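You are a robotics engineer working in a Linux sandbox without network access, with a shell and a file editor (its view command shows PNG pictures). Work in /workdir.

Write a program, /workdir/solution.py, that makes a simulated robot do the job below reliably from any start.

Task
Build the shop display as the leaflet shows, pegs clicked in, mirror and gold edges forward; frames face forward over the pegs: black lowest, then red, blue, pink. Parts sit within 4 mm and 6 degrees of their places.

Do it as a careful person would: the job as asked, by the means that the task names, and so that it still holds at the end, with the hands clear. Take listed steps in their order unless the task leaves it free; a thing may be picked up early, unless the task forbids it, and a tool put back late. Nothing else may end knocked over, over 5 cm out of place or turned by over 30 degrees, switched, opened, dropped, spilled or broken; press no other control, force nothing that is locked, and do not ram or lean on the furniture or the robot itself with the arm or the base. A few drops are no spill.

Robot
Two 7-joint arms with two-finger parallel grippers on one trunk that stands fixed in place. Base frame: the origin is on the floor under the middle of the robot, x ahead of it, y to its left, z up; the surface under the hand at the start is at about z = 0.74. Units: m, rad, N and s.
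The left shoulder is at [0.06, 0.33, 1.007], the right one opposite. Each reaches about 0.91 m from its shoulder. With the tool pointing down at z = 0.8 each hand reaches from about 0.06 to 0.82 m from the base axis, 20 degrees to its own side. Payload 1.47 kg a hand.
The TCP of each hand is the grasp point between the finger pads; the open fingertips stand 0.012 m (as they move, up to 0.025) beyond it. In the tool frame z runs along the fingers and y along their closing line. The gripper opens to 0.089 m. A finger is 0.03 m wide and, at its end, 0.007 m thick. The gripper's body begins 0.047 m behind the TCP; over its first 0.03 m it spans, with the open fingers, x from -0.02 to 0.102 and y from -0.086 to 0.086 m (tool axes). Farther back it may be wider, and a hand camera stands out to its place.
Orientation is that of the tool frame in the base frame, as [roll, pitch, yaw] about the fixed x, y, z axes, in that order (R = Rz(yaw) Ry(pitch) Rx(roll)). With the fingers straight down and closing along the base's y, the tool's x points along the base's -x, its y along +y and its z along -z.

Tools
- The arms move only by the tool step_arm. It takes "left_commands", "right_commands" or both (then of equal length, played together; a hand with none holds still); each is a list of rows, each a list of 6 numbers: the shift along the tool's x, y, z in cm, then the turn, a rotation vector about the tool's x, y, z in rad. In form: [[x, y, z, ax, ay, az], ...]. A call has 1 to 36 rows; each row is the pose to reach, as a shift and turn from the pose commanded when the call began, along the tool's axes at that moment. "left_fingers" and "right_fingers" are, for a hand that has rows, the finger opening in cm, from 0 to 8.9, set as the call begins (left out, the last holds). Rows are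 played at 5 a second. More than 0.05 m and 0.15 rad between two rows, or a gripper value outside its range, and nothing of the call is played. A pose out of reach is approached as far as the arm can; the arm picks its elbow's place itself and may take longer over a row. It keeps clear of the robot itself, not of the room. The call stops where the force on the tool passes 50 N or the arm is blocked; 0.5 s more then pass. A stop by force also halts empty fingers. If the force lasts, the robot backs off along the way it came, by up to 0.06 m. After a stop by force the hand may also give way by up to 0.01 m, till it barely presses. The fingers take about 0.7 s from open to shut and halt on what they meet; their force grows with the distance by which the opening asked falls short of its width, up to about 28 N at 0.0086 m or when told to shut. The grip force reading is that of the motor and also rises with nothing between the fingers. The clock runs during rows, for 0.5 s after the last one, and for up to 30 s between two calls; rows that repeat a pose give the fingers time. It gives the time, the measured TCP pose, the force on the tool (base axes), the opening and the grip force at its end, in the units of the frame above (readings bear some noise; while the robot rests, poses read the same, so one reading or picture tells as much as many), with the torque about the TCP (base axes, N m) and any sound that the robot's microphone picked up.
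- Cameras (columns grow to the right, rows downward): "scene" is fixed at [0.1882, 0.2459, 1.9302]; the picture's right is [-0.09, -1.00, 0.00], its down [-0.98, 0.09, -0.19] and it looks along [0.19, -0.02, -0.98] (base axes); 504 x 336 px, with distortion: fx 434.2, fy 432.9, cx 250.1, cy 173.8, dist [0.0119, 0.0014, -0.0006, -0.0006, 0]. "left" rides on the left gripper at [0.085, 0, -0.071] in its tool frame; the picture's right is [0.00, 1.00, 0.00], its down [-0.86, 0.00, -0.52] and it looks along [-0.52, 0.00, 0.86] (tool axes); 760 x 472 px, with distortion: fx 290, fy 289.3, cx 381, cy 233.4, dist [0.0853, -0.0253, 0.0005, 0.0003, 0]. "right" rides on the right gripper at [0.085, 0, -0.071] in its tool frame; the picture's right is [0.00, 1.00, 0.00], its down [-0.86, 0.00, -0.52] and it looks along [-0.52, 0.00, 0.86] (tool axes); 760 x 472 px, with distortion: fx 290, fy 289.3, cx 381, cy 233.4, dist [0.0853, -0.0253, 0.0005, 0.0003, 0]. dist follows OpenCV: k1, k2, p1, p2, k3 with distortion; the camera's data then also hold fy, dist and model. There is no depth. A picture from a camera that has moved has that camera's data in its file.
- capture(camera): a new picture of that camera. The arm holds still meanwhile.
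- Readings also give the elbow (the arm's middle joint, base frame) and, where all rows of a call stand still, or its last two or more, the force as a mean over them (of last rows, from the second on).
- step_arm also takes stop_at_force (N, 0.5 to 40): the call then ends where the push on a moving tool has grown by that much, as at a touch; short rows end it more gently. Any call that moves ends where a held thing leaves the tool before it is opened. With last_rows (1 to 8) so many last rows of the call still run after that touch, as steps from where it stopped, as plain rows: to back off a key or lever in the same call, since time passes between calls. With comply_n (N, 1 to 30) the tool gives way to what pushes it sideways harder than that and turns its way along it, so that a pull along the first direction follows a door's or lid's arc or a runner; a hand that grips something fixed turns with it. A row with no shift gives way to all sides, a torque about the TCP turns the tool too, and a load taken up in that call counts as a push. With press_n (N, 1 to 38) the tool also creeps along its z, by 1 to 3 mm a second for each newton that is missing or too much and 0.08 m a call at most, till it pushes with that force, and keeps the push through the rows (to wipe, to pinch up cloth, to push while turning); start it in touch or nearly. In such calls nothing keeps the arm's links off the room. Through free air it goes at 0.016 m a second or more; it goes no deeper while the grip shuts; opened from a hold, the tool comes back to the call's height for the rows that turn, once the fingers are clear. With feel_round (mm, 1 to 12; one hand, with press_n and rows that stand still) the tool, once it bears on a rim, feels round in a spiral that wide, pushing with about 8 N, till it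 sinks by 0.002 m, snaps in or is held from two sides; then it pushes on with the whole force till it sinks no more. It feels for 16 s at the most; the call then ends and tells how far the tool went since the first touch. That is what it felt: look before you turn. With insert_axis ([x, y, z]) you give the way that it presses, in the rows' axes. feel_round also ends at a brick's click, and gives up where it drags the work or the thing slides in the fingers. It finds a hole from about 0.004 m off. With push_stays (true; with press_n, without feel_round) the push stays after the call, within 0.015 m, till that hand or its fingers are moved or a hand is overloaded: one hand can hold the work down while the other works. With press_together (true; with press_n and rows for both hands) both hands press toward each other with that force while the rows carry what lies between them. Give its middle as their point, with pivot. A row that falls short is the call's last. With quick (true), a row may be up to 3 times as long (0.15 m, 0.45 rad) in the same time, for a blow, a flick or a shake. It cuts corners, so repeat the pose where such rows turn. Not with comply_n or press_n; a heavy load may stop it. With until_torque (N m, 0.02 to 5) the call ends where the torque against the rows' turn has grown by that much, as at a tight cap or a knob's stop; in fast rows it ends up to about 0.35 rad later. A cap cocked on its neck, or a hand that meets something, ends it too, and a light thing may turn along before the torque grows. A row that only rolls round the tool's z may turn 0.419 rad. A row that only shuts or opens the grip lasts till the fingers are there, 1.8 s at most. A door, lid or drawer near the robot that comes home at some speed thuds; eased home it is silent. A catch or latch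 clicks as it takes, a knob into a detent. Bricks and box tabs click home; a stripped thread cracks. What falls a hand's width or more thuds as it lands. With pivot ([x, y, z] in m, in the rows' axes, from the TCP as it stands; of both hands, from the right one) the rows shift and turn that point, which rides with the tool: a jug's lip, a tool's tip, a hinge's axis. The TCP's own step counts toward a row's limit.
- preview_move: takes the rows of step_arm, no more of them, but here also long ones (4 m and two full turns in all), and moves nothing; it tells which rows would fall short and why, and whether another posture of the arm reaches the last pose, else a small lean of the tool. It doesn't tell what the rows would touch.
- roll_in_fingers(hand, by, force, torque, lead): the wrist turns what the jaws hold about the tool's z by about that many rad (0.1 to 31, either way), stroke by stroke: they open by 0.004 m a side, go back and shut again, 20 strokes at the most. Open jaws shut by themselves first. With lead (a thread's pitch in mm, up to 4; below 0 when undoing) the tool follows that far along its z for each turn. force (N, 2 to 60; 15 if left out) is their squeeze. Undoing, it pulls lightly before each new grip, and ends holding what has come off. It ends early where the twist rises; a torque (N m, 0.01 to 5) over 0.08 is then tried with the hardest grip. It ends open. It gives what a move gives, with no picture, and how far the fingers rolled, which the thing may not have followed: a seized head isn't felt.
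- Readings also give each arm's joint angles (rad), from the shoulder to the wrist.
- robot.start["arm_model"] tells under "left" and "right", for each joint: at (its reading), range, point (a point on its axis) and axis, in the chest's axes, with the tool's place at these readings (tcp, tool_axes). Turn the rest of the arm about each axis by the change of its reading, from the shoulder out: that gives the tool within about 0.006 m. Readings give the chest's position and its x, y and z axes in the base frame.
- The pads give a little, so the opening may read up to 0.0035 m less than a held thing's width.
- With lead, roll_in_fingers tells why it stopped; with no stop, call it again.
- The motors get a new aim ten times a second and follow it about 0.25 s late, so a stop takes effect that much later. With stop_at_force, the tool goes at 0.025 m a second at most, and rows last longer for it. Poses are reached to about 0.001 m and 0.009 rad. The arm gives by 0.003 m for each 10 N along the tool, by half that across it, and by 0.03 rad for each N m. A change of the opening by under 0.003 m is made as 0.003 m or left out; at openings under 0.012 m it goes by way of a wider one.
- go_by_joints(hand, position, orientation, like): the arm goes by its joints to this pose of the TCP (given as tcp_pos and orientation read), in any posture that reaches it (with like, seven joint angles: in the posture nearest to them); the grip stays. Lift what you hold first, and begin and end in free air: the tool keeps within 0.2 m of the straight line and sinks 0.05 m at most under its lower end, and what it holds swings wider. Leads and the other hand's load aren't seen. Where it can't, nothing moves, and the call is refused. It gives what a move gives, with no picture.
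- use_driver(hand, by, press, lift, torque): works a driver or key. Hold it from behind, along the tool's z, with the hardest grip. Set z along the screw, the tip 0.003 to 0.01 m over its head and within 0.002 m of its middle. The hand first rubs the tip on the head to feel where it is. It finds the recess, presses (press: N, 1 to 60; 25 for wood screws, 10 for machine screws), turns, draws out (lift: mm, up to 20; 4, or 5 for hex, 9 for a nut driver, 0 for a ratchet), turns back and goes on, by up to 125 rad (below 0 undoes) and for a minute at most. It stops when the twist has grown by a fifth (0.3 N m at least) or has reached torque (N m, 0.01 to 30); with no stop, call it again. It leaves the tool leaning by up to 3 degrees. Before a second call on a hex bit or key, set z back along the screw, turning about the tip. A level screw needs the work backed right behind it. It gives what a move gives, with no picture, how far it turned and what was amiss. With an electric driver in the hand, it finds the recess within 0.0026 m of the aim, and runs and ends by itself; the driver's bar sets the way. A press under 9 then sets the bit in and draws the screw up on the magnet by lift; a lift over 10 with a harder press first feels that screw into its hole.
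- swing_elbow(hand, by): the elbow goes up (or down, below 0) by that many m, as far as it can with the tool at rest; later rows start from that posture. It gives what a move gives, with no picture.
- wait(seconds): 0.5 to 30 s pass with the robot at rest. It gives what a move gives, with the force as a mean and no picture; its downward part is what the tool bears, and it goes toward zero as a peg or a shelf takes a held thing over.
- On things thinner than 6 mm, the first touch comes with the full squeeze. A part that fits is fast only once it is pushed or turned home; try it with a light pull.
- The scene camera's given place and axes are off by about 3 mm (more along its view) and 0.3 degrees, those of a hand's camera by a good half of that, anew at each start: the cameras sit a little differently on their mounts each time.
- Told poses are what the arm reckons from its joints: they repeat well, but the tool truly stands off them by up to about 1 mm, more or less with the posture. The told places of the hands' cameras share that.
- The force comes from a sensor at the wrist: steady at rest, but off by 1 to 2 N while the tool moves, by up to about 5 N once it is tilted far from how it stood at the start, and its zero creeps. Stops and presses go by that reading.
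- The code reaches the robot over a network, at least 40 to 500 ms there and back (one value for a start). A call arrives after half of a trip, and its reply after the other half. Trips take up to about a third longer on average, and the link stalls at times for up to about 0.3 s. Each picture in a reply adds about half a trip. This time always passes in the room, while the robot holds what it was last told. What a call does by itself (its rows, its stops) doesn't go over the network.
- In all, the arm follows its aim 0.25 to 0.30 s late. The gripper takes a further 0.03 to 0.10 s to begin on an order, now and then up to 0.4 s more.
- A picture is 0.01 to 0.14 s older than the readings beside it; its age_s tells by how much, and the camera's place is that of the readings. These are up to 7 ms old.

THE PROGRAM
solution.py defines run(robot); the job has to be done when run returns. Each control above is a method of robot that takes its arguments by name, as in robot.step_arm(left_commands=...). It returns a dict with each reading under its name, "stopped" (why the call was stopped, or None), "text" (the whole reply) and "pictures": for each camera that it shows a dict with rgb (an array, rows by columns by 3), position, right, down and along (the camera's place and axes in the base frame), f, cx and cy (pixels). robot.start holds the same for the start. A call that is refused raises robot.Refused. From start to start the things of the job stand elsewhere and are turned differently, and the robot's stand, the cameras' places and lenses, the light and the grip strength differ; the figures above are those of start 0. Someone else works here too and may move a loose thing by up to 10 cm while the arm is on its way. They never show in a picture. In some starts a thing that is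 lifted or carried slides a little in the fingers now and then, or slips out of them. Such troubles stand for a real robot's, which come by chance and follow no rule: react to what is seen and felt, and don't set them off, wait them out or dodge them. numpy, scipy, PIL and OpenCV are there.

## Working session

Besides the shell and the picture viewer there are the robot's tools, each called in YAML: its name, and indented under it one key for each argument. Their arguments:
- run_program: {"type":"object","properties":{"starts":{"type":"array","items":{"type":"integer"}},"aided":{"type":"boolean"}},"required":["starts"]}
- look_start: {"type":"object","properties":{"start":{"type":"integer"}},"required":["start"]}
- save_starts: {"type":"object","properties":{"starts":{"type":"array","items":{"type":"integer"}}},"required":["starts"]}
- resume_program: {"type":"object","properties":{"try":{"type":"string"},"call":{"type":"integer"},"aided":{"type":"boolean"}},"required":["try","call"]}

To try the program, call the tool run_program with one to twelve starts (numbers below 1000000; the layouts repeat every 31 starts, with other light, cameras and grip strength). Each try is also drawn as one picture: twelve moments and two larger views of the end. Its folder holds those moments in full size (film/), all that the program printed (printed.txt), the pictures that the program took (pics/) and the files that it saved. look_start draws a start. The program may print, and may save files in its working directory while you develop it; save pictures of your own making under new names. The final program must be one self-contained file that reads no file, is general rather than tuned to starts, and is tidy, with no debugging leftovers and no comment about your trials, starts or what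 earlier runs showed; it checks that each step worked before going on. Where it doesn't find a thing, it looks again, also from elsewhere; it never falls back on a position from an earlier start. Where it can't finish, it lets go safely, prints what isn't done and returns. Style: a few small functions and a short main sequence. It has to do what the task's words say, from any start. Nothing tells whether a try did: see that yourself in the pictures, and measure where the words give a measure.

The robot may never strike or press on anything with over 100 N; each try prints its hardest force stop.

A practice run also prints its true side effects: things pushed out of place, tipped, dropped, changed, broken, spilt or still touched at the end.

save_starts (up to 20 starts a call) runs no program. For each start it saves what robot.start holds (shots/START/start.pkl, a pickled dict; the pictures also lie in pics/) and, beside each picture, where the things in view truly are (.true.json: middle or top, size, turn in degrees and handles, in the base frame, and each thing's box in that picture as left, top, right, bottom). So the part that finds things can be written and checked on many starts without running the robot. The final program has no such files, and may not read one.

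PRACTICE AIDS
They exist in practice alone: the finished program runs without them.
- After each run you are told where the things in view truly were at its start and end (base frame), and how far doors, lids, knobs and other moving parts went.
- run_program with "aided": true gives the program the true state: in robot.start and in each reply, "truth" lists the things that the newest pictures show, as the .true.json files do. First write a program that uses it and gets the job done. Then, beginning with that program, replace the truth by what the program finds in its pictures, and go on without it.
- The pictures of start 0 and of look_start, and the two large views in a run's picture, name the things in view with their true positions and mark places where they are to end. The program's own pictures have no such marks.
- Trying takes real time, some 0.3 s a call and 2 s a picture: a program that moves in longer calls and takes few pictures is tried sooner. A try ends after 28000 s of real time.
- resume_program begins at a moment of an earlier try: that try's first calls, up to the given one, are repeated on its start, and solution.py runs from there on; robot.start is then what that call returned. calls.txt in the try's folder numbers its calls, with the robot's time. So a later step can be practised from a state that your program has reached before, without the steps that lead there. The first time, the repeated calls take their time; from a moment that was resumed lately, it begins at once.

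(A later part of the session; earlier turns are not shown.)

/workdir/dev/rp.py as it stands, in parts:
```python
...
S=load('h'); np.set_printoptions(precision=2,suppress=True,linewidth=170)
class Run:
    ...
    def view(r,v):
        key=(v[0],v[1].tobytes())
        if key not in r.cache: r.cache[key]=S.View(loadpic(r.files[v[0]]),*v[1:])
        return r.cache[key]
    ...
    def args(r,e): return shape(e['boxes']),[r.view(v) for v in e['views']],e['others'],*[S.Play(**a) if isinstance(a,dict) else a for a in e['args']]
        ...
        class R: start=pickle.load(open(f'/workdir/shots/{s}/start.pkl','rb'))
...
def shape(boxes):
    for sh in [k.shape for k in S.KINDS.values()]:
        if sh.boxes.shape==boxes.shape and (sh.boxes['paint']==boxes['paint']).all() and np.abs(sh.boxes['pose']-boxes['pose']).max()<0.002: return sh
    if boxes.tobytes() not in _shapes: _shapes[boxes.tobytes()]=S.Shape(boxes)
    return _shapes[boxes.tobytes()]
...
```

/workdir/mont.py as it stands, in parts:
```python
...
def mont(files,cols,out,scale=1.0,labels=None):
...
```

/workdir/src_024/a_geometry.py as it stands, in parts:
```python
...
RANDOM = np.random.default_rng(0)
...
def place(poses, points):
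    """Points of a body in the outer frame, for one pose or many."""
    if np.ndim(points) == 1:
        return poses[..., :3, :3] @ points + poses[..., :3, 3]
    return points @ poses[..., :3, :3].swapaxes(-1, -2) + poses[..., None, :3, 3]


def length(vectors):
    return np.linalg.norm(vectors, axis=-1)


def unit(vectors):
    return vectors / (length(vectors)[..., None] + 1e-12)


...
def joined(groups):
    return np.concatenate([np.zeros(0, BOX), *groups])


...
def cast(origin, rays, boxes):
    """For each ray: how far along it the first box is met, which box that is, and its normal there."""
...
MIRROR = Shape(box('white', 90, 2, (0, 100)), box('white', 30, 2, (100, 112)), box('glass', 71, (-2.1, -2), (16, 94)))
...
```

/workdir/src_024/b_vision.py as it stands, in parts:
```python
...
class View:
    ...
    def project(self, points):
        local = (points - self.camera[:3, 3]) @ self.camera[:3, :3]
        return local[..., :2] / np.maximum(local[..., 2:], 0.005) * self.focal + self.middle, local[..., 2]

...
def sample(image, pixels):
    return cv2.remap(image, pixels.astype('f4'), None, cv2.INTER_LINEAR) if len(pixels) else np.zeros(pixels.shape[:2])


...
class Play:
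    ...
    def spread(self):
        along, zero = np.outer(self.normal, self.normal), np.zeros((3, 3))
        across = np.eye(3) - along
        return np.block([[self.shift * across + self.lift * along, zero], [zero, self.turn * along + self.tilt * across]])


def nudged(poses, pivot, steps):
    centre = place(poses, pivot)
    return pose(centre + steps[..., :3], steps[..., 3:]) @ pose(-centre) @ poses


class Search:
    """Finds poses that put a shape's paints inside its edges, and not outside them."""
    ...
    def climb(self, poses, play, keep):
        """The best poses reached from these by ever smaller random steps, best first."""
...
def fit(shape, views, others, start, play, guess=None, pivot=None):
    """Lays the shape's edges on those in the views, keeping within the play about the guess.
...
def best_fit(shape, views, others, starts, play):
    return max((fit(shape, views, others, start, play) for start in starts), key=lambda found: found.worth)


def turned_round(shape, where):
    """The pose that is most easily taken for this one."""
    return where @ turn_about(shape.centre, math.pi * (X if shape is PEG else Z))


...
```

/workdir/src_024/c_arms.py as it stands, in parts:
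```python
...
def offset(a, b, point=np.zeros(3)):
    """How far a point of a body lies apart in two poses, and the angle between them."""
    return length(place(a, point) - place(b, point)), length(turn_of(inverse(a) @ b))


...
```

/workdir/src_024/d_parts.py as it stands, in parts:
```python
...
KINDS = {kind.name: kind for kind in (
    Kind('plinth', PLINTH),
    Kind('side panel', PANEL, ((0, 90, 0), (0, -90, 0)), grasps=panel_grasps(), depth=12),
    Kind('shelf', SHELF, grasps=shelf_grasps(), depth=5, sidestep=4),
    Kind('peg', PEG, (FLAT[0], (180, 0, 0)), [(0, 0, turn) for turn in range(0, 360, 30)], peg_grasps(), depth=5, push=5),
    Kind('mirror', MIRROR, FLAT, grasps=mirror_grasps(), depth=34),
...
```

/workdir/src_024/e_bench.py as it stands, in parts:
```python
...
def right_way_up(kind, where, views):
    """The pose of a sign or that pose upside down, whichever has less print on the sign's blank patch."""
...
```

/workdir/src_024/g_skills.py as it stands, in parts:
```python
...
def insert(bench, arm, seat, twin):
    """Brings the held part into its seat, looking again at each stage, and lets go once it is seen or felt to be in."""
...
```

View /workdir/view/a.png

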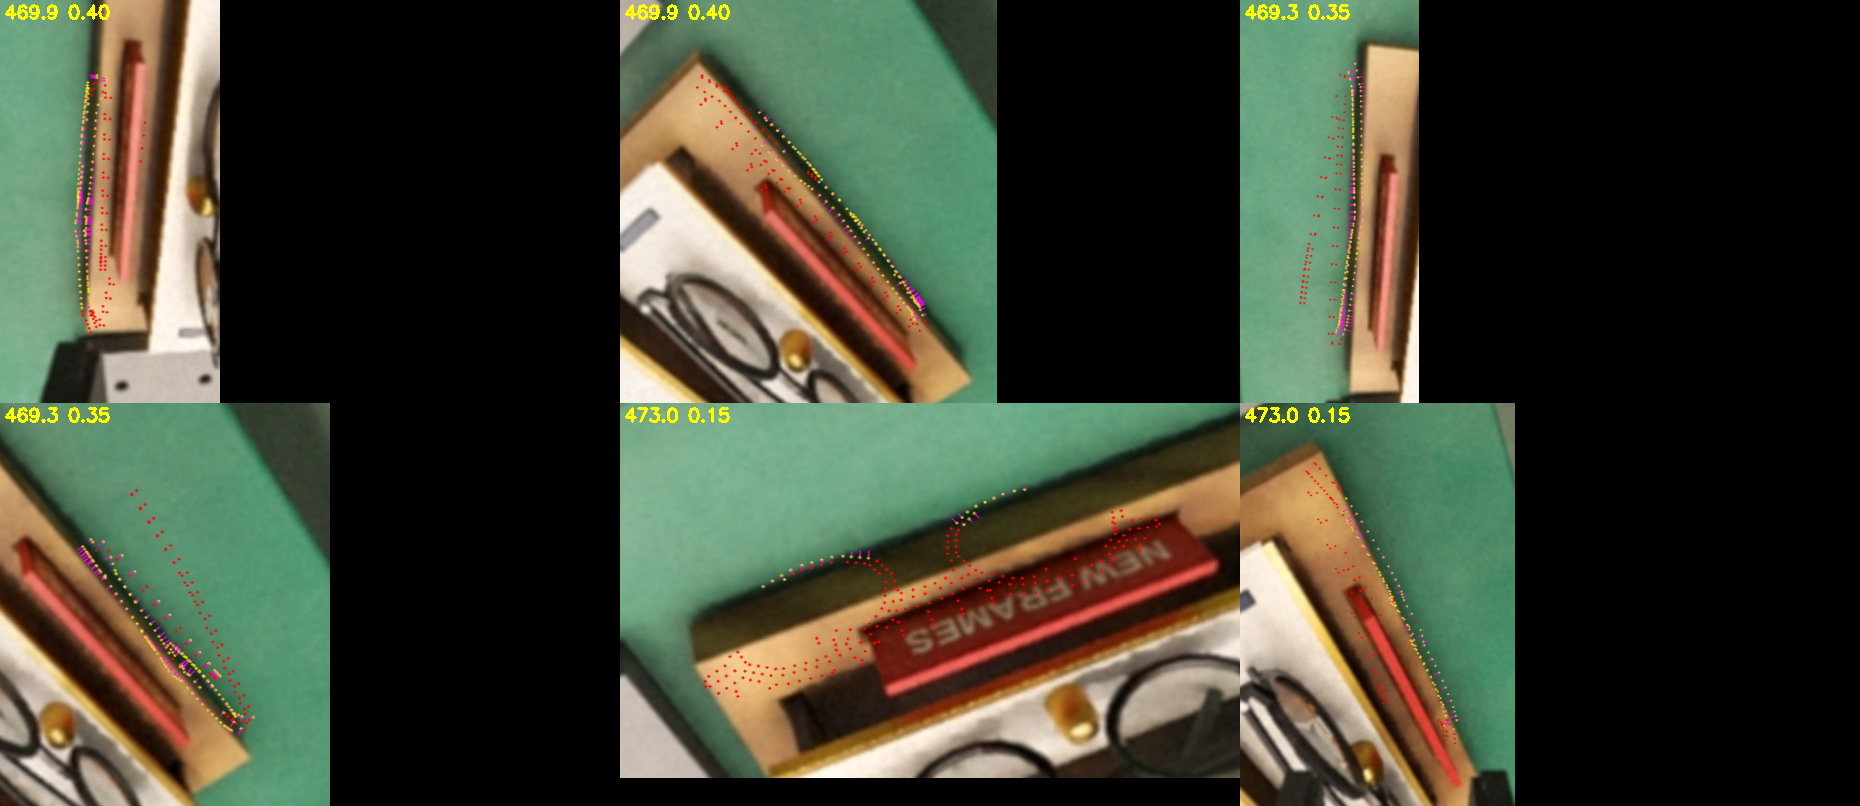

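```bash
cd /workdir && for s in 0 2 3 4 7 10 11 13 14 15 20 30; do echo "== $s"; python dev/lg.py 024_$s | grep -E "track mirror" | sed -E 's/ +/ /g' | cut -c1-170; done
```

```text
== 0
318 track mirror@(544 46 800) 0.77 of 42 moved (1.1 -0.7 0.0) (0 0 -179.9) = (546 46 744) yaw 180 tilt 0 | e-t (0.5 -0.3 0.0) yaw 0 tilt 0
320 track mirror@(546 46 800) 0.75 of 42 moved (0.2 0.2 0) (0 0 0.0) = (546 46 744) yaw 180 tilt 0 | e-t (0.7 -0.1 0.0) yaw 0 tilt 0
322 track mirror@(546 46 800) 0.63 of 32 moved (0.5 -0.2 0) (0 0 0.0) = (546 46 744) yaw -180 tilt 0 | e-t (1.2 -0.3 0.0) yaw 0 tilt 0
== 2
22 track mirror@(494 97 800) 0.33 of 13 moved (0.3 0.1 0.0) (0 0 0.0) = (495 97 744) yaw 0.1 tilt 0 | e-t (-0.3 0.7 0.0) yaw 0 tilt 0
313 track mirror@(495 97 800) 0.77 of 43 moved (1.0 -0.2 0) (0 0 179.9) = (496 96 744) yaw -180 tilt 0 | e-t (0.7 0.5 0) yaw 0 tilt 0
315 track mirror@(496 97 800) 0.77 of 43 moved (0.2 0 0) (0 0 0) = (496 96 744) yaw 180 tilt 0 | e-t (0.8 0.5 -0.1) yaw 0 tilt 0
317 track mirror@(496 96 800) 0.61 of 32 moved (0.1 -0.1 0.0) (0 0 0) = (496 96 744) yaw 180 tilt 0 | e-t (0.9 0.4 -0.1) yaw 0 tilt 0
== 3
319 track mirror@(694 -20 800) 0.87 of 34 moved (0.4 -0.4 0.0) (0 0 -179.8) = (695 -20 744) yaw -178.3 tilt 0 | e-t (0.7 0.1 0.0) yaw 2.0 tilt 0
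323 track mirror@(695 -20 800) 0.40 of 28 moved (0.6 -0.3 0.1) (0 0 -0.2) = (695 -20 744) yaw -178.5 tilt 0 | e-t (1.3 -0.3 0.1) yaw 2.0 tilt 0
325 track mirror@(695 -20 800) 0.09 of 19 moved (-1.4 -0.1 0.1) (0 0 0.0) = (695 -20 744) yaw -178.5 tilt 0 | e-t (1.3 -0.3 0.1) yaw 2.0 tilt 0
339 track mirror@(694 -20 801) 0.58 of 67 moved (13.9 0.2 0) (-0.5 0.6 -179.6) = (708 -19 745) yaw -178.3 tilt 0.3 | e-t (14.0 0.6 0.6) yaw 2.0 tilt 0
342 track mirror@(708 -19 801) 0.79 of 40 moved (-5.7 -0.4 0.0) (0.5 -0.7 179.9) = (702 -19 745) yaw 1.6 tilt 0.3 | e-t (8.3 0.2 0.6) yaw 2.0 tilt 0
345 track mirror@(702 -20 801) 0.57 of 30 moved (-6.0 0.2 -0.1) (0 0 0.2) = (696 -19 745) yaw 1.8 tilt 0.3 | e-t (2.2 0.5 0.5) yaw 2.0 tilt 0
347 track mirror@(696 -20 801) 0.37 of 26 moved (23.1 -1.1 0.0) (0 0 -0.9) = (719 -20 745) yaw 0.9 tilt 0.2 | e-t (25.4 -0.6 0.5) yaw 2.0 tilt 0
359 track mirror@(694 -20 800) 0.84 of 37 moved (0.6 0.6 0) (0 0 0) = (695 -19 744) yaw 1.8 tilt 0.1 | e-t (1.0 0.5 0.3) yaw 2.0 tilt 0
361 track mirror@(695 -19 800) 0.75 of 30 moved (0 -0.4 0) (0 0 0.0) = (695 -20 744) yaw 1.8 tilt 0.1 | e-t (0.9 0.1 0.3) yaw 2.0 tilt 0
== 4
347 track mirror@(564 105 800) 0.76 of 38 moved (0.7 -2.4 0) (0 0 0.1) = (565 103 744) yaw 0.6 tilt 0 | e-t (0.9 0.1 0) yaw 0 tilt 0
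349 track mirror@(565 103 800) 0.65 of 34 moved (0.9 0 0.1) (0 0 -0.1) = (566 103 744) yaw 0.5 tilt 0 | e-t (1.9 0 0.1) yaw 0 tilt 0
== 7
479 track mirror@(655 -63 800) 0.75 of 38 moved (0.5 -0.6 0) (0 0 0.2) = (655 -63 744) yaw 1.2 tilt 0 | e-t (0.2 -0.1 0) yaw 1.0 tilt 0
481 track mirror@(655 -63 800) 0.63 of 34 moved (1.0 0 -0.1) (0 0 -0.1) = (656 -63 744) yaw 1.1 tilt 0 | e-t (1.2 -0.2 -0.1) yaw 1.0 tilt 0
== 10
308 track mirror@(667 93 800) 0.82 of 37 moved (-1.3 -1.5 0) (0 0 -180.0) = (665 91 744) yaw 176.4 tilt 0 | e-t (-0.5 -0.5 0) yaw -3.0 tilt 0
310 track mirror@(665 92 800) 0.76 of 48 moved (2.9 0.7 0.1) (0 0 -179.9) = (668 92 744) yaw -3.4 tilt 0 | e-t (2.3 0.2 0.0) yaw -3.0 tilt 0
312 track mirror@(668 92 800) 0.78 of 43 moved (1.4 0 0.1) (0 0 0.0) = (670 92 744) yaw -3.4 tilt 0 | e-t (3.8 0.2 0.1) yaw -3.0 tilt 0
314 track mirror@(670 92 800) 0.65 of 32 moved (-1.4 -0.1 0.2) (0 0 0) = (668 92 744) yaw -3.5 tilt 0 | e-t (2.4 0.1 0.3) yaw -3.0 tilt 0
== 11
254 track mirror@(594 -3 800) 0.77 of 43 moved (0.8 -0.3 0.0) (0 0 0.2) = (595 -4 744) yaw -0.1 tilt 0 | e-t (0.2 0.3 0.0) yaw 0 tilt 0
256 track mirror@(595 -4 800) 0.66 of 35 moved (1.7 0.1 0.1) (0 0 0) = (597 -4 744) yaw -0.1 tilt 0 | e-t (1.9 0.4 0.2) yaw 0 tilt 0
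== 13
64 track mirror@(564 -4 800) 0.29 of 8 moved (0.7 0.5 0) (0 0 0.3) = (564 -4 744) yaw -0.2 tilt 0 | e-t (0.1 -0.9 0.0) yaw 0 tilt 0
227 track mirror@(564 -4 800) 0.13 of 20 moved (3.3 -1.1 -0.1) (0 0 -0.4) = (564 -4 744) yaw -0.2 tilt 0 | e-t (0.1 -0.9 0.0) yaw 0 tilt 0
288 track mirror@(564 -3 800) 0.33 of 14 moved (0.3 1.0 0) (0 0 0.1) = (564 -1 744) yaw -0.1 tilt 1.1 | e-t (-0.2 1.2 -0.4) yaw 0 tilt 0
342 track mirror@(564 -2 800) 0.79 of 37 moved (0 -1.3 -0.1) (0.8 -3.2 179.8) = (564 -2 744) yaw 179.8 tilt 1.0 | e-t (-0.2 -0.1 -0.4) yaw 0 tilt 0
344 track mirror@(564 -3 800) 0.74 of 43 moved (2.8 0.2 0.0) (-0.7 3.2 -179.9) = (566 -2 744) yaw -0.2 tilt 1.0 | e-t (2.7 0.1 -0.4) yaw 0 tilt 0
346 track mirror@(567 -3 800) 0.86 of 34 moved (-1.6 -0.1 0.0) (0 0 0.0) = (565 -2 744) yaw -0.1 tilt 1.0 | e-t (1.1 0 -0.4) yaw 0 tilt 0
348 track mirror@(565 -3 800) 0.56 of 34 moved (-1.4 -0.1 -0.1) (0 0 0.1) = (563 -2 744) yaw 0 tilt 1.0 | e-t (-0.3 -0.2 -0.4) yaw 0 tilt 0
== 14
60 track mirror@(695 114 800) 0.65 of 42 moved (-0.7 1.0 -0.1) (0 0 -0.1) = (694 115 744) yaw 0.1 tilt 0 | e-t (0 0.7 -0.1) yaw 0 tilt 0
375 track mirror@(694 115 800) 0.85 of 32 moved (-0.1 -0.6 0.0) (0 0 0.0) = (694 114 744) yaw 0.1 tilt 0 | e-t (-0.1 0.1 -0.1) yaw 0 tilt 0
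377 track mirror@(694 114 800) 0.71 of 45 moved (0.6 0.1 0) (0 0 -0.1) = (694 114 744) yaw 0.1 tilt 0 | e-t (0.5 0.1 -0.1) yaw 0 tilt 0
== 15
238 track mirror@(722 123 800) 0.74 of 12 moved (1.0 0.2 0.0) (0 0 0.1) = (723 123 744) yaw -3.2 tilt 0 | e-t (1.3 1.2 0.0) yaw -3.0 tilt 0
301 track mirror@(723 123 800) 0.82 of 32 moved (-1.0 -1.0 0) (0 0 0.1) = (722 122 744) yaw -3.0 tilt 0 | e-t (0.3 0.2 0) yaw -3.0 tilt 0
303 track mirror@(722 122 800) 0.55 of 26 moved (-0.3 0 0.0) (0 0 -0.1) = (722 122 744) yaw -3.1 tilt 0 | e-t (0 0.3 0) yaw -3.0 tilt 0
== 20
304 track mirror@(637 139 800) 0.00 of 0 moved (0 0 0.0) (0 0 0) = (637 139 744) yaw 5.2 tilt 0 | e-t (0.9 0.3 0.0) yaw 5.0 tilt 0
355 track mirror@(637 139 800) 0.74 of 43 moved (-1.4 -0.7 0.0) (0 0 0.2) = (636 139 744) yaw 5.3 tilt 0 | e-t (-0.5 -0.4 0.0) yaw 5.0 tilt 0
357 track mirror@(636 139 800) 0.59 of 32 moved (-0.6 -0.3 0) (0 0 0) = (635 138 744) yaw 5.3 tilt 0 | e-t (-1.1 -0.7 0.0) yaw 5.0 tilt 0
== 30
217 track mirror@(545 96 800) 0.00 of 0 moved (0 0 0.0) (0 0 0.0) = (545 96 744) yaw -0.2 tilt 0 | e-t (0 0.3 0.0) yaw 0 tilt 0
303 track mirror@(545 96 800) 0.73 of 43 moved (0.2 -0.4 -0.1) (0 0 0.2) = (545 96 744) yaw 0 tilt 0 | e-t (0.2 -0.1 -0.1) yaw 0 tilt 0
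305 track mirror@(545 96 800) 0.65 of 32 moved (1.5 -0.1 0.0) (0 0 -0.1) = (547 96 744) yaw -0.2 tilt 0 | e-t (1.8 -0.2 0) yaw 0 tilt 0
```

```bash
cd /workdir && export OMP_NUM_THREADS=1 && python dev/lg.py 024_3 319 362 3 | cut -c1-180 | grep -v park; python dev/rp.py 024_3 320.0 323.0 325.0 340.0 345.0 347.0; echo
```

```text
319   track mirror@(694 -20 800) 0.87 of 34 moved (0.4 -0.4 0.0) (0 0 -179.8) =  (695 -20 744) yaw -178.3 tilt 0 | e-t (0.7 0.1 0.0) yaw 2.0 tilt 0
319   TROUBLE the mirror is not where it was
319 empty_hands
319 bring seat mirror (0 109 124)
319  best_plan mirror@(695 -20 800) = plan 3.7 right grasp at(40 0 88) z(-0.71 0.00 -0.71) x(0.71 0.00 -0.71) w4
319  take_hold mirror@(695 -20 800) right grasp at(40 0 88) z(-0.71 0.00 -0.71) x(0.71 0.00 -0.71) w4
319    move left (300 620 1120) yaw 68.1 tilt 180.0
320   move right (648 -21 896) yaw -178.3 tilt 135.0 0.016 step r n=20 fingers=1.6 -> (632.4 -407.4 1004.2) F(0.7 -0.3 1.7) w16.4  step r n=19 fingers=1.6 -> (646.8 -22.3 891.8) F(
323   track mirror@(695 -20 800) 0.40 of 28 moved (0.6 -0.3 0.1) (0 0 -0.2) =  (695 -20 744) yaw -178.5 tilt 0 | e-t (1.3 -0.3 0.1) yaw 2.0 tilt 0
324   step r n=11 saf=6 -> (648.8 -21.5 845.5) F(1.4 0.2 1.9) w16.4
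325   track mirror@(695 -20 800) 0.09 of 19 moved (-1.4 -0.1 0.1) (0 0 0.0) =  (695 -20 744) yaw -178.5 tilt 0 | e-t (1.3 -0.3 0.1) yaw 2.0 tilt 0
326   step r n=2 fingers=1.6 -> (648.8 -21.7 845.7) F(1.4 0.2 1.9) w16.4
327   step r n=4  -> (647.9 -22.4 895.1) F(1.2 -0.2 1.9) w16.4
327   TROUBLE the mirror is not where it was
327 empty_hands
327 seek mirror@(695 -20 800)
327  look_at 0.312
327   move right (625 -27 971) yaw 65.8 tilt 155.2 step r n=24  -> (624.8 -26.5 970.5) F(1.3 0.4 0.8) w16.4 
329  look_at 0.312
329   move right (728 -98 968) yaw 26.3 tilt 154.6 step r n=12  -> (728.1 -96.7 967.7) F(0.9 0.3 0.0) w16.4 
331  search_round mirror@(695 -20 800) 0.16
331   fit share 0.66 of 140 moved (-1.6 -0.1 0.5) (-0.1 0.2 0)
331   find share 0.77 of 144
331   find share 0.50 of 156
331   find share 0.77 of 145
331   find share 0.37 of 119
331   find share 0.29 of 185
331   find share 0.67 of 140
331   find share 0.77 of 145
331   find share 0.38 of 126
331   find share 0.76 of 146
331  look_at 0.256
331   move right (703 -152 937) yaw -97.1 tilt 139.1 step r n=24  -> (703.2 -151.2 936.9) F(1.0 0.4 -0.4) w16.4 
333  look_at 0.256
333   move right (607 69 929) yaw 3.2 tilt 128.2 step r n=22  -> (606.9 69.3 928.4) F(1.3 -0.2 2.3) w16.4 
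335  measure mirror@(695 -20 800) (693 -20 745) yaw 1.4 tilt 0.6
335   0.68 of 141 moved (0.6 0.8 -0.1) (0.2 -0.5 -0.1)
335 bring seat mirror (0 109 124)
335  best_plan mirror@(694 -20 801) = plan 2.2 left grasp at(-40 0 88) z(0.37 0.00 -0.93) x(-0.93 0.00 -0.37) w4
335  take_hold mirror@(694 -20 801) left grasp at(-40 0 88) z(0.37 0.00 -0.93) x(-0.93 0.00 -0.37) w4
335    move right (300 -620 1120) yaw -101.1 tilt 180.0
336   move left (648 -21 897) yaw -178.8 tilt 158.2 0.016 step l n=19  -> (599.8 365.0 1095.1) F(0 0.5 0.5) w16.1  step l n=19  -> (647.5 -20.6 896.7) F(0.2 0.5 0.3) w16.1 
339   track mirror@(694 -20 801) 0.58 of 67 moved (13.9 0.2 0) (-0.5 0.6 -179.6) =  (708 -19 745) yaw -178.3 tilt 0.3 | e-t (14.0 0.6 0.6) yaw 2.0 tilt 0
339   TROUBLE the mirror is not where it was
339 empty_hands
339 bring seat mirror (0 109 124)
339  best_plan mirror@(708 -19 801) = plan 3.7 right grasp at(40 0 88) z(-0.71 0.00 -0.71) x(-0.71 0.00 0.71) w4
339  take_hold mirror@(708 -19 801) right grasp at(40 0 88) z(-0.71 0.00 -0.71) x(-0.71 0.00 0.71) w4
339    move left (300 620 1120) yaw -108.9 tilt 180.0
340   move right (661 -21 896) yaw 1.5 tilt 135.2 0.016 step r n=23  -> (659.5 -21.8 892.8) F(1.6 0.1 1.8) w16.4 
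342   track mirror@(708 -19 801) 0.79 of 40 moved (-5.7 -0.4 0.0) (0.5 -0.7 179.9) =  (702 -19 745) yaw 1.6 tilt 0.3 | e-t (8.3 0.2 0.6) yaw 2.0 tilt 0
342   TROUBLE the mirror is not where it was
342 empty_hands
342 bring seat mirror (0 109 124)
342  best_plan mirror@(702 -20 801) = plan 4.3 left grasp at(-40 0 88) z(0.71 0.00 -0.71) x(-0.71 0.00 -0.71) w4
342  take_hold mirror@(702 -20 801) left grasp at(-40 0 88) z(0.71 0.00 -0.71) x(-0.71 0.00 -0.71) w4
342    move right (300 -620 1120) yaw -89.1 tilt 180.0
343   move left (655 -21 896) yaw -178.6 tilt 135.2 0.016 step l n=25  -> (654.9 -21.0 896.5) F(0.3 0.9 0.4) w16.1 
345   track mirror@(702 -20 801) 0.57 of 30 moved (-6.0 0.2 -0.1) (0 0 0.2) =  (696 -19 745) yaw 1.8 tilt 0.3 | e-t (2.2 0.5 0.5) yaw 2.0 tilt 0
346   step l n=12 saf=6 -> (650.6 -21.1 846.4) F(0.1 0.4 0.4) w16.1
347   track mirror@(696 -20 801) 0.37 of 26 moved (23.1 -1.1 0.0) (0 0 -0.9) =  (719 -20 745) yaw 0.9 tilt 0.2 | e-t (25.4 -0.6 0.5) yaw 2.0 tilt 0
348   step l n=2 fingers=1.6 -> (650.3 -21.2 846.1) F(0.1 0.4 0.4) w16.1
349   step l n=4  -> (649.3 -21.5 895.6) F(0.1 0.6 0.2) w16.1
349   TROUBLE the mirror is not where it was
349 empty_hands
349 seek mirror@(719 -21 801)
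349  look_at 0.312
349   move left (698 10 980) yaw -87.3 tilt 161.5 step l n=20  -> (698.4 11.2 980.1) F(0.1 0.6 0.4) w16.1 
351  look_at 0.312
351   move left (586 -8 953) yaw -162.6 tilt 154.3 step l n=18  -> (585.4 -7.2 952.7) F(0.4 0.5 0.4) w16.1 
353  search_round mirror@(719 -21 801) 0.16
353   fit share 0.46 of 122 moved (5.2 1.6 -0.6) (0 0 0.7)
353   find share 0.71 of 134
353   find share 0.73 of 134
353   find share 0.73 of 134
353   find share 0.75 of 138
353   find share 0.73 of 132
353   find share 0.70 of 115
353   find share 0.73 of 134
353   find share 0.73 of 134
353   find share 0.73 of 134
353  look_at 0.256
353   move left (613 -94 941) yaw -121.6 tilt 144.5 step l n=11  -> (612.9 -94.5 941.3) F(0.1 0.5 0.3) w16.1 
355  look_at 0.256
355   move left (658 85 941) yaw 35.4 tilt 140.5 step l n=30  -> (657.7 85.6 941.2) F(0.5 0.4 0.3) w16.1 
357  measure mirror@(719 -21 801) (693 -19 742) yaw 1.7 tilt 0.6
357   0.78 of 131 moved (0.5 -0.4 2.4) (-0.2 -0.4 0.1)
357 bring seat mirror (0 109 124)
357  best_plan mirror@(694 -20 800) = plan 4.3 left grasp at(-40 0 88) z(0.71 0.00 -0.71) x(0.71 0.00 0.71) w4
357  take_hold mirror@(694 -20 800) left grasp at(-40 0 88) z(0.71 0.00 -0.71) x(0.71 0.00 0.71) w4
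357   move left (647 -22 896) yaw 1.8 tilt 135.1 0.016 step l n=15  -> (647.3 -21.2 895.8) F(0 0.6 0.1) w16.1 
359   track mirror@(694 -20 800) 0.84 of 37 moved (0.6 0.6 0) (0 0 0) =  (695 -19 744) yaw 1.8 tilt 0.1 | e-t (1.0 0.5 0.3) yaw 2.0 tilt 0
360   step l n=11 saf=6 -> (649.0 -21.1 846.4) F(0.2 0.5 0.3) w16.1
361   track mirror@(695 -19 800) 0.75 of 30 moved (0 -0.4 0) (0 0 0.0) =  (695 -20 744) yaw 1.8 tilt 0.1 | e-t (0.9 0.1 0.3) yaw 2.0 tilt 0
361   close_on left mirror@(695 -20 800) step l n=2 fingers=0 -> (649.0 -20.9 846.3) F(-0.6 1.1 1.2) w3.9
```

View /workdir/view/a.png

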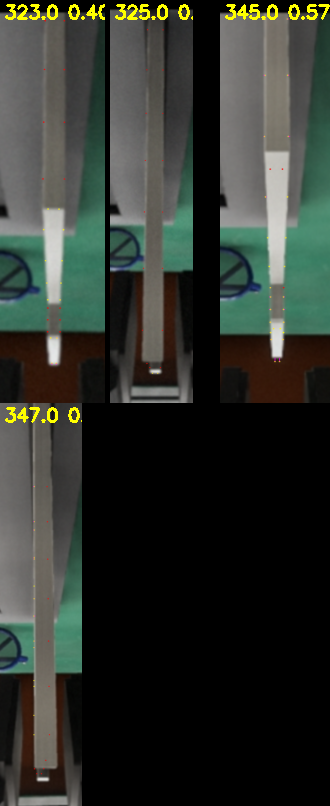

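```bash
cd /workdir && export OMP_NUM_THREADS=1 && nproc && cat > /tmp/nf.py <<'EOF'
import sys; sys.path.insert(0,'/workdir/dev')
from rp import *
for name in sys.argv[1:]:
    r=Run(name)
    for e in r.ev:
        if e['kind']=='refit' and e['names'] in ('mirror','name plate','header','side panel','shelf') and len(e['args'][0])==2 and e['args'][2]['lift']==0 and len(e['views'])==1:
            sh,vs,others,starts,play,roam=r.args(e)
            near=S.fit(sh,vs,others,starts[0],play)
            steps=S.RANDOM.normal(size=(300,1,6))@roam.spread()
            poses=S.Search(sh,vs,others).climb(S.nudged(np.array(starts[:1]),sh.centre,steps).reshape(-1,4,4),roam,12)
            far=S.best_fit(sh,vs,others,poses[:2],play)
            d=S.offset(far.pose,near.pose,sh.centre)[0]*1000
            if far.worth>1.15*near.worth+0.5 or near.share<0.35 and near.expected>10:
                print(name,e['call'],e['names'],f'near {near.share:.2f}/{near.expected} w{near.worth:.1f} far {far.share:.2f}/{far.expected} w{far.worth:.1f} apart {d:.1f}',flush=True)
        r.cache.clear()
EOF
(python /tmp/nf.py 024_0 024_2 024_3 024_4 024_7 024_10 > /tmp/nf1.txt &  python /tmp/nf.py 024_11 024_13 024_14 024_15 024_20 024_30 > /tmp/nf2.txt; wait); cat /tmp/nf1.txt /tmp/nf2.txt
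```

```text
1
024_2 22 mirror near 0.33/13 w1.8 far 0.21/18 w1.0 apart 8.1
024_3 325 mirror near 0.09/19 w0.2 far 0.05/44 w0.1 apart 17.2
024_3 345 mirror near 0.57/30 w11.0 far 0.70/30 w16.8 apart 4.3
024_3 347 mirror near 0.29/19 w2.0 far 0.41/26 w5.1 apart 10.3
024_7 151 side panel near 0.66/46 w21.5 far 0.66/120 w54.3 apart 7.6
024_13 227 mirror near 0.13/20 w0.4 far 0.03/24 w0.0 apart 10.1
024_13 288 mirror near 0.33/14 w2.0 far 0.33/14 w2.0 apart 0.3
024_14 185 header near 0.79/23 w17.0 far 0.81/29 w21.5 apart 0.6
024_20 357 mirror near 0.59/32 w12.5 far 0.65/34 w16.1 apart 1.8
```

```bash
cd /workdir && export OMP_NUM_THREADS=1 && cat > /tmp/mf.py <<'EOF'
import sys; sys.path.insert(0,'/workdir/dev')
from rp import *
ims=[];labels=[]
for name in sys.argv[1:]:
    r=Run(name); seen=set(); n=0
    for e in r.ev:
        if e['kind'] in('refit',) and e['names']=='mirror':
            T=e['result']['pose']
            for vv in e['views']:
                if vv[0] in seen: continue
                d=S.unit(vv[1][:3,3]-S.place(T,S.MIRROR.centre))@T[:3,1]
                if abs(d)>0.3 and n<3:
                    seen.add(vv[0]); v=r.view(vv); n+=1
                    px=v.project(S.place(T,S.MIRROR.corners))[0]; a=np.clip(px.min(0)-15,0,[700,420]).astype(int); b=np.clip(px.max(0)+15,0,[760,472]).astype(int)
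                    im=v.rgb[a[1]:b[1],a[0]:b[0]]; s=min(300/im.shape[1],220/im.shape[0]); ims.append(cv2.resize(im,None,fx=s,fy=s,interpolation=cv2.INTER_AREA))
                    t=[t for t in e['truth'] if 'mirror panel' in t.get('name','')]
                    labels.append(f"{name[4:]} {e['call']} d{d:.1f} y{np.degrees(np.arctan2(T[1,0],T[0,0])):.0f}/{t[0].get('yaw') if t else ''}")
mont(ims,6,'view/a.png',labels=labels)
EOF
python /tmp/mf.py 024_0 024_2 024_3 024_4 024_7 024_10 024_13 024_15 024_20 024_30
```

```text
(no output)
```

View /workdir/view/a.png

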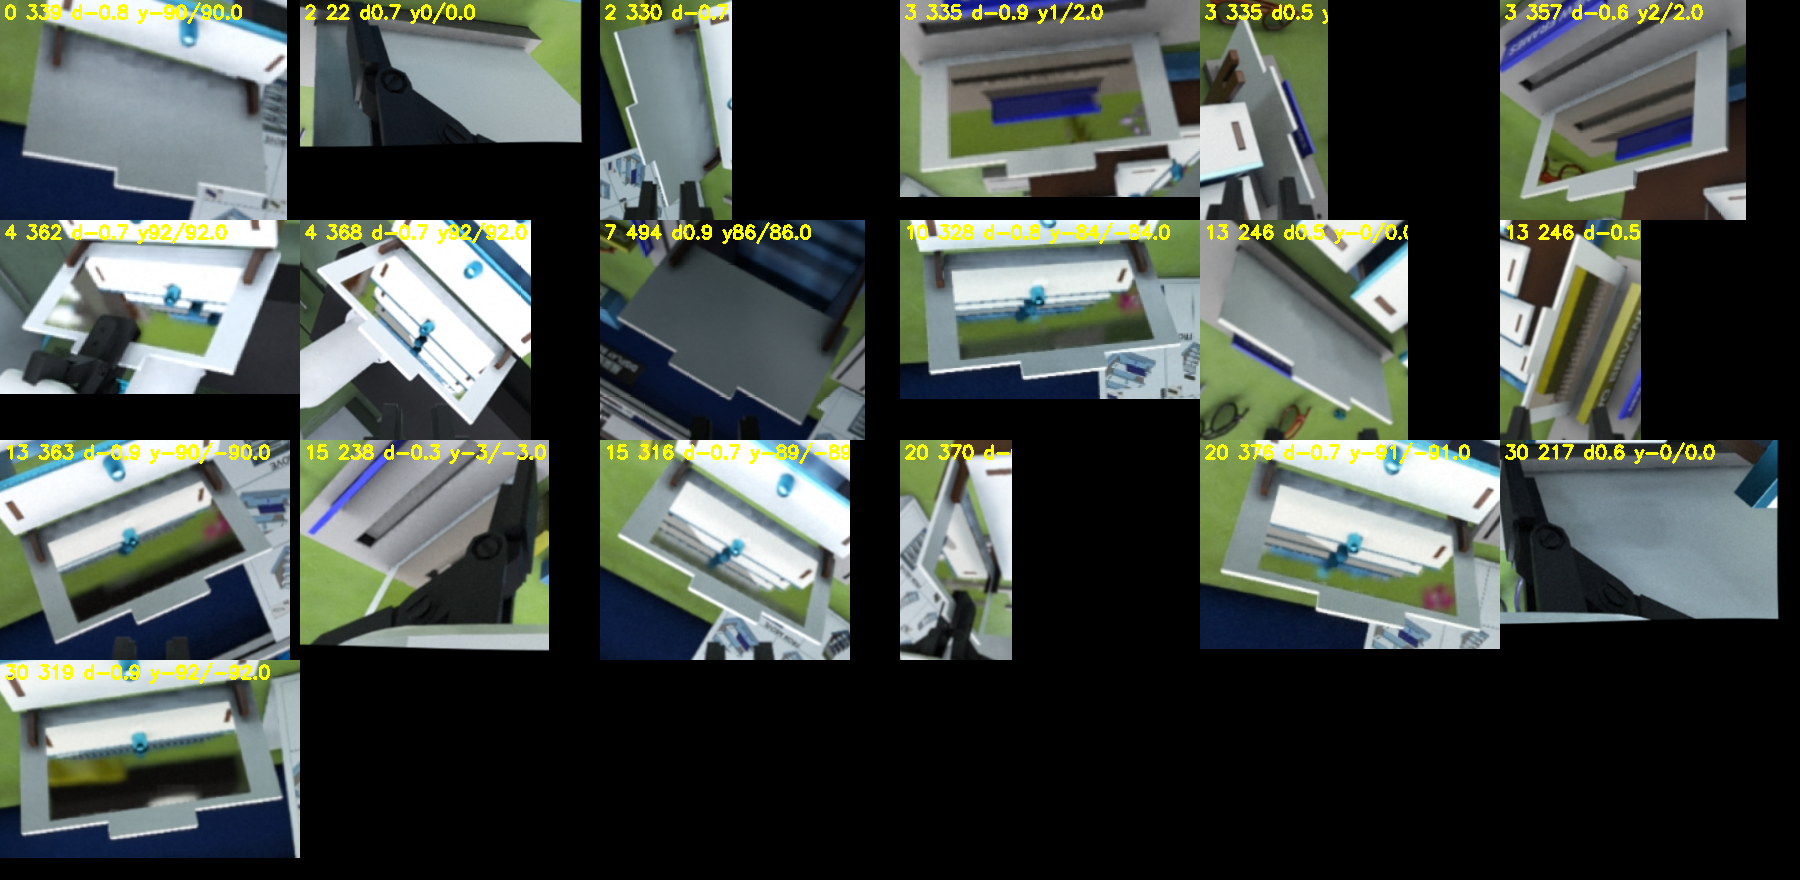

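```bash
cd /workdir && export OMP_NUM_THREADS=1 && cat > /tmp/mg.py <<'EOF'
import sys; sys.path.insert(0,'/workdir/dev')
from rp import *
from numpy import median
rim=S.MIRROR.edges[S.MIRROR.edges['paint']=='glass']; print(len(rim))
for name in sys.argv[1:]:
    r=Run(name); seen=set()
    for e in r.ev:
        if e['kind']=='refit' and e['names']=='mirror':
            T=e['result']['pose']; t=[t for t in e['truth'] if 'mirror panel' in t.get('name','')]
            for vv in e['views']:
                if vv[0] in seen: continue
                d=S.unit(vv[1][:3,3]-S.place(T,S.MIRROR.centre))@T[:3,1]
                if abs(d)>0.25:
                    seen.add(vv[0]); v=r.view(vv)
                    flip=abs((np.degrees(np.arctan2(T[1,0],T[0,0]))-t[0]['yaw']+180)%360-180)>90
                    P=S.place(T,rim['at'][:,None]+rim['out'][:,None]*(1,0,1)*[[-0.004],[0.004]])
                    eye=v.camera[:3,3]; px=v.project(P)[0]
                    ok=(S.cast(eye,P[:,1]-eye,S.joined([e['others'],v.robot_boxes]))[0]>0.98)&(S.sample(v.valid,px).min(1)>0)
                    c=S.sample(v.rgb,px).astype(float); dd=(S.length(c[:,0]-c[:,1])/S.length(c[:,1]+10))[ok]
                    if ok.sum()>3: print(name,e['call'],'GLASS' if (d<0)!=flip else 'back ',f'{abs(d):.2f} n{ok.sum()}',np.percentile(dd,[25,50,75]))
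        if e['kind']=='refit' and e['names'] in('header','name plate'):
            T=e['result']['pose']; k=S.KINDS[e['names']]
            for vv in e['views']:
                d=S.unit(vv[1][:3,3]-S.place(T,k.shape.centre))@T[:3,1]
                if abs(d)>0.4 and vv[0] not in seen and e['result']['matched']>0.4*e['result']['expected']>5:
                    seen.add(vv[0]); R=S.right_way_up(k,T,[r.view(vv)]); print('   sign',e['names'],f'{abs(d):.2f}','ok' if R[2,2]>0 else 'WRONG',name,e['call'])
        r.cache.clear()
EOF
python /tmp/mg.py 024_0 024_2 024_3 024_4 024_7 024_10 024_11 024_13 024_14 024_15 024_20 024_30 > /tmp/o.txt; grep -v sign /tmp/o.txt | sort -k3,3 | awk '{print}' ; grep sign /tmp/o.txt | awk '{print $2,$(NF-2)}' | sort | uniq -c; grep WRONG /tmp/o.txt
```

```text
34
024_10 328 GLASS 0.80 n34 [0.55 0.64 0.71]
024_11 272 GLASS 0.71 n29 [0.37 0.44 0.56]
024_11 285 GLASS 0.78 n34 [0.43 0.53 0.69]
024_13 246 GLASS 0.53 n33 [0.13 0.36 0.47]
024_13 363 GLASS 0.85 n34 [0.73 0.84 0.87]
024_14 390 GLASS 0.79 n34 [0.51 0.55 0.69]
024_15 238 GLASS 0.33 n13 [0.18 0.2  0.27]
024_15 316 GLASS 0.72 n34 [0.47 0.5  0.7 ]
024_20 370 GLASS 0.35 n26 [0.15 0.26 0.35]
024_20 376 GLASS 0.74 n34 [0.4  0.42 0.64]
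024_3 335 GLASS 0.87 n34 [0.14 0.42 0.53]
024_3 357 GLASS 0.58 n34 [0.23 0.46 0.59]
024_3 374 GLASS 0.80 n34 [0.55 0.62 0.77]
024_30 319 GLASS 0.87 n34 [0.61 0.71 0.8 ]
024_4 362 GLASS 0.68 n30 [0.15 0.22 0.53]
024_4 368 GLASS 0.68 n34 [0.14 0.25 0.54]
024_0 339 back  0.81 n33 [0.02 0.06 0.23]
024_13 246 back  0.49 n34 [0.02 0.06 0.29]
024_14 60 back  0.29 n27 [0.04 0.08 0.1 ]
024_2 22 back  0.66 n19 [0.02 0.1  0.12]
024_2 330 back  0.70 n34 [0.02 0.03 0.19]
024_3 335 back  0.48 n19 [0.02 0.06 0.37]
024_3 357 back  0.72 n18 [0.01 0.14 0.32]
024_30 217 back  0.63 n13 [0.16 0.19 0.21]
024_7 494 back  0.89 n34 [0.01 0.01 0.28]
      3 header WRONG
     37 header ok
     19 name ok
   sign header 0.58 WRONG 024_0 364
   sign header 0.58 WRONG 024_10 474
   sign header 0.93 WRONG 024_13 488
```

```bash
cd /workdir && export OMP_NUM_THREADS=1 && cat > /tmp/mg.py <<'EOF'
import sys; sys.path.insert(0,'/workdir/dev')
from rp import *
rim=S.MIRROR.edges[S.MIRROR.edges['paint']=='glass']
ims=[];labels=[]
for name in sys.argv[1:]:
    r=Run(name); seen=set()
    for e in r.ev:
        if e['kind']=='refit' and e['names']=='mirror':
            T=e['result']['pose']; t=[t for t in e['truth'] if 'mirror panel' in t.get('name','')]
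            for vv in e['views']:
                if vv[0] in seen: continue
                d=S.unit(vv[1][:3,3]-S.place(T,S.MIRROR.centre))@T[:3,1]
                if abs(d)>0.25:
                    seen.add(vv[0]); v=r.view(vv)
                    flip=abs((np.degrees(np.arctan2(T[1,0],T[0,0]))-t[0]['yaw']+180)%360-180)>90
                    F=T if d<0 else S.turned_round(S.MIRROR,T)
                    P=S.place(F,rim['at'][:,None]+rim['out'][:,None]*(1,0,1)*[[-0.003],[0.003]])
                    eye=v.camera[:3,3]; px=v.project(P)[0]
                    ok=(S.cast(eye,P[:,1]-eye,S.joined([e['others'],v.robot_boxes]))[0]>0.98)&(S.sample(v.valid,px).min(1)>0)
                    c=S.sample(v.rgb,px).astype(float); dd=(S.length(c[:,0]-c[:,1])/S.length(c[:,1]+10))[ok]
                    if ok.sum()>3: print(name,e['call'],'GLASS' if (d<0)!=flip else 'back ',f'{abs(d):.2f} n{ok.sum()}',np.percentile(dd,[25,50,75]), f'{np.mean(dd>0.12):.2f}')
        if e['kind']=='refit' and e['names'] in('header',):
            T=e['result']['pose']; k=S.KINDS[e['names']]
            for vv in e['views']:
                d=S.unit(vv[1][:3,3]-S.place(T,k.shape.centre))@T[:3,1]
                if abs(d)>0.4 and vv[0] not in seen and e['result']['matched']>0.4*e['result']['expected']>5:
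                    seen.add(vv[0]); v=r.view(vv); R=S.right_way_up(k,T,[v])
                    if R[2,2]<0 or len(ims)%3:
                        F=T if d<0 else S.turned_round(k.shape,T)
                        a,u=np.meshgrid(np.linspace(-.08,.08,480),np.linspace(.045,-.005,150)); im=S.sample(v.rgb,v.project(S.place(F,np.dstack([a,np.full_like(a,-.006),u])))[0])
                        for x0,x1 in((-31,-25),(25,31)): cv2.rectangle(im,((x0+80)*3,(45-27)*3),((x1+80)*3,(45-13)*3),(255,255,0),1)
                        ims.append(im[...,::-1].copy()); labels.append(f'{name} {e["call"]} {R[2,2]:.0f}')
        r.cache.clear()
mont(ims,3,'view/a.png',labels=labels)
EOF
python /tmp/mg.py 024_0 024_2 024_3 024_4 024_7 024_10 024_13 024_14 024_15 024_20 024_30 | sort -k3,3
```

```text
024_10 328 GLASS 0.80 n34 [0.51 0.59 0.68] 0.97
024_13 246 GLASS 0.53 n33 [0.09 0.34 0.44] 0.70
024_13 363 GLASS 0.85 n34 [0.64 0.77 0.85] 1.00
024_14 390 GLASS 0.79 n34 [0.46 0.53 0.58] 0.97
024_15 238 GLASS 0.33 n13 [0.21 0.22 0.23] 1.00
024_15 316 GLASS 0.72 n34 [0.43 0.49 0.65] 0.97
024_20 370 GLASS 0.35 n26 [0.16 0.22 0.31] 0.77
024_20 376 GLASS 0.74 n34 [0.39 0.42 0.53] 0.97
024_3 335 GLASS 0.87 n34 [0.16 0.37 0.53] 0.88
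024_3 357 GLASS 0.58 n34 [0.23 0.47 0.55] 1.00
024_3 374 GLASS 0.80 n34 [0.51 0.6  0.76] 1.00
024_30 319 GLASS 0.87 n34 [0.59 0.66 0.76] 1.00
024_4 362 GLASS 0.68 n30 [0.13 0.2  0.5 ] 0.80
024_4 368 GLASS 0.68 n34 [0.12 0.22 0.45] 0.74
024_0 339 back  0.81 n34 [0.01 0.02 0.19] 0.35
024_13 246 back  0.49 n34 [0.01 0.02 0.06] 0.09
024_14 60 back  0.29 n26 [0.03 0.06 0.17] 0.38
024_2 22 back  0.66 n19 [0.01 0.25 0.34] 0.58
024_2 330 back  0.70 n34 [0.01 0.02 0.14] 0.29
024_3 335 back  0.48 n18 [0.01 0.03 0.05] 0.11
024_3 357 back  0.72 n18 [0.01 0.03 0.3 ] 0.39
024_30 217 back  0.63 n13 [0.41 0.52 0.53] 0.77
024_7 494 back  0.89 n34 [0.01 0.01 0.02] 0.12
```

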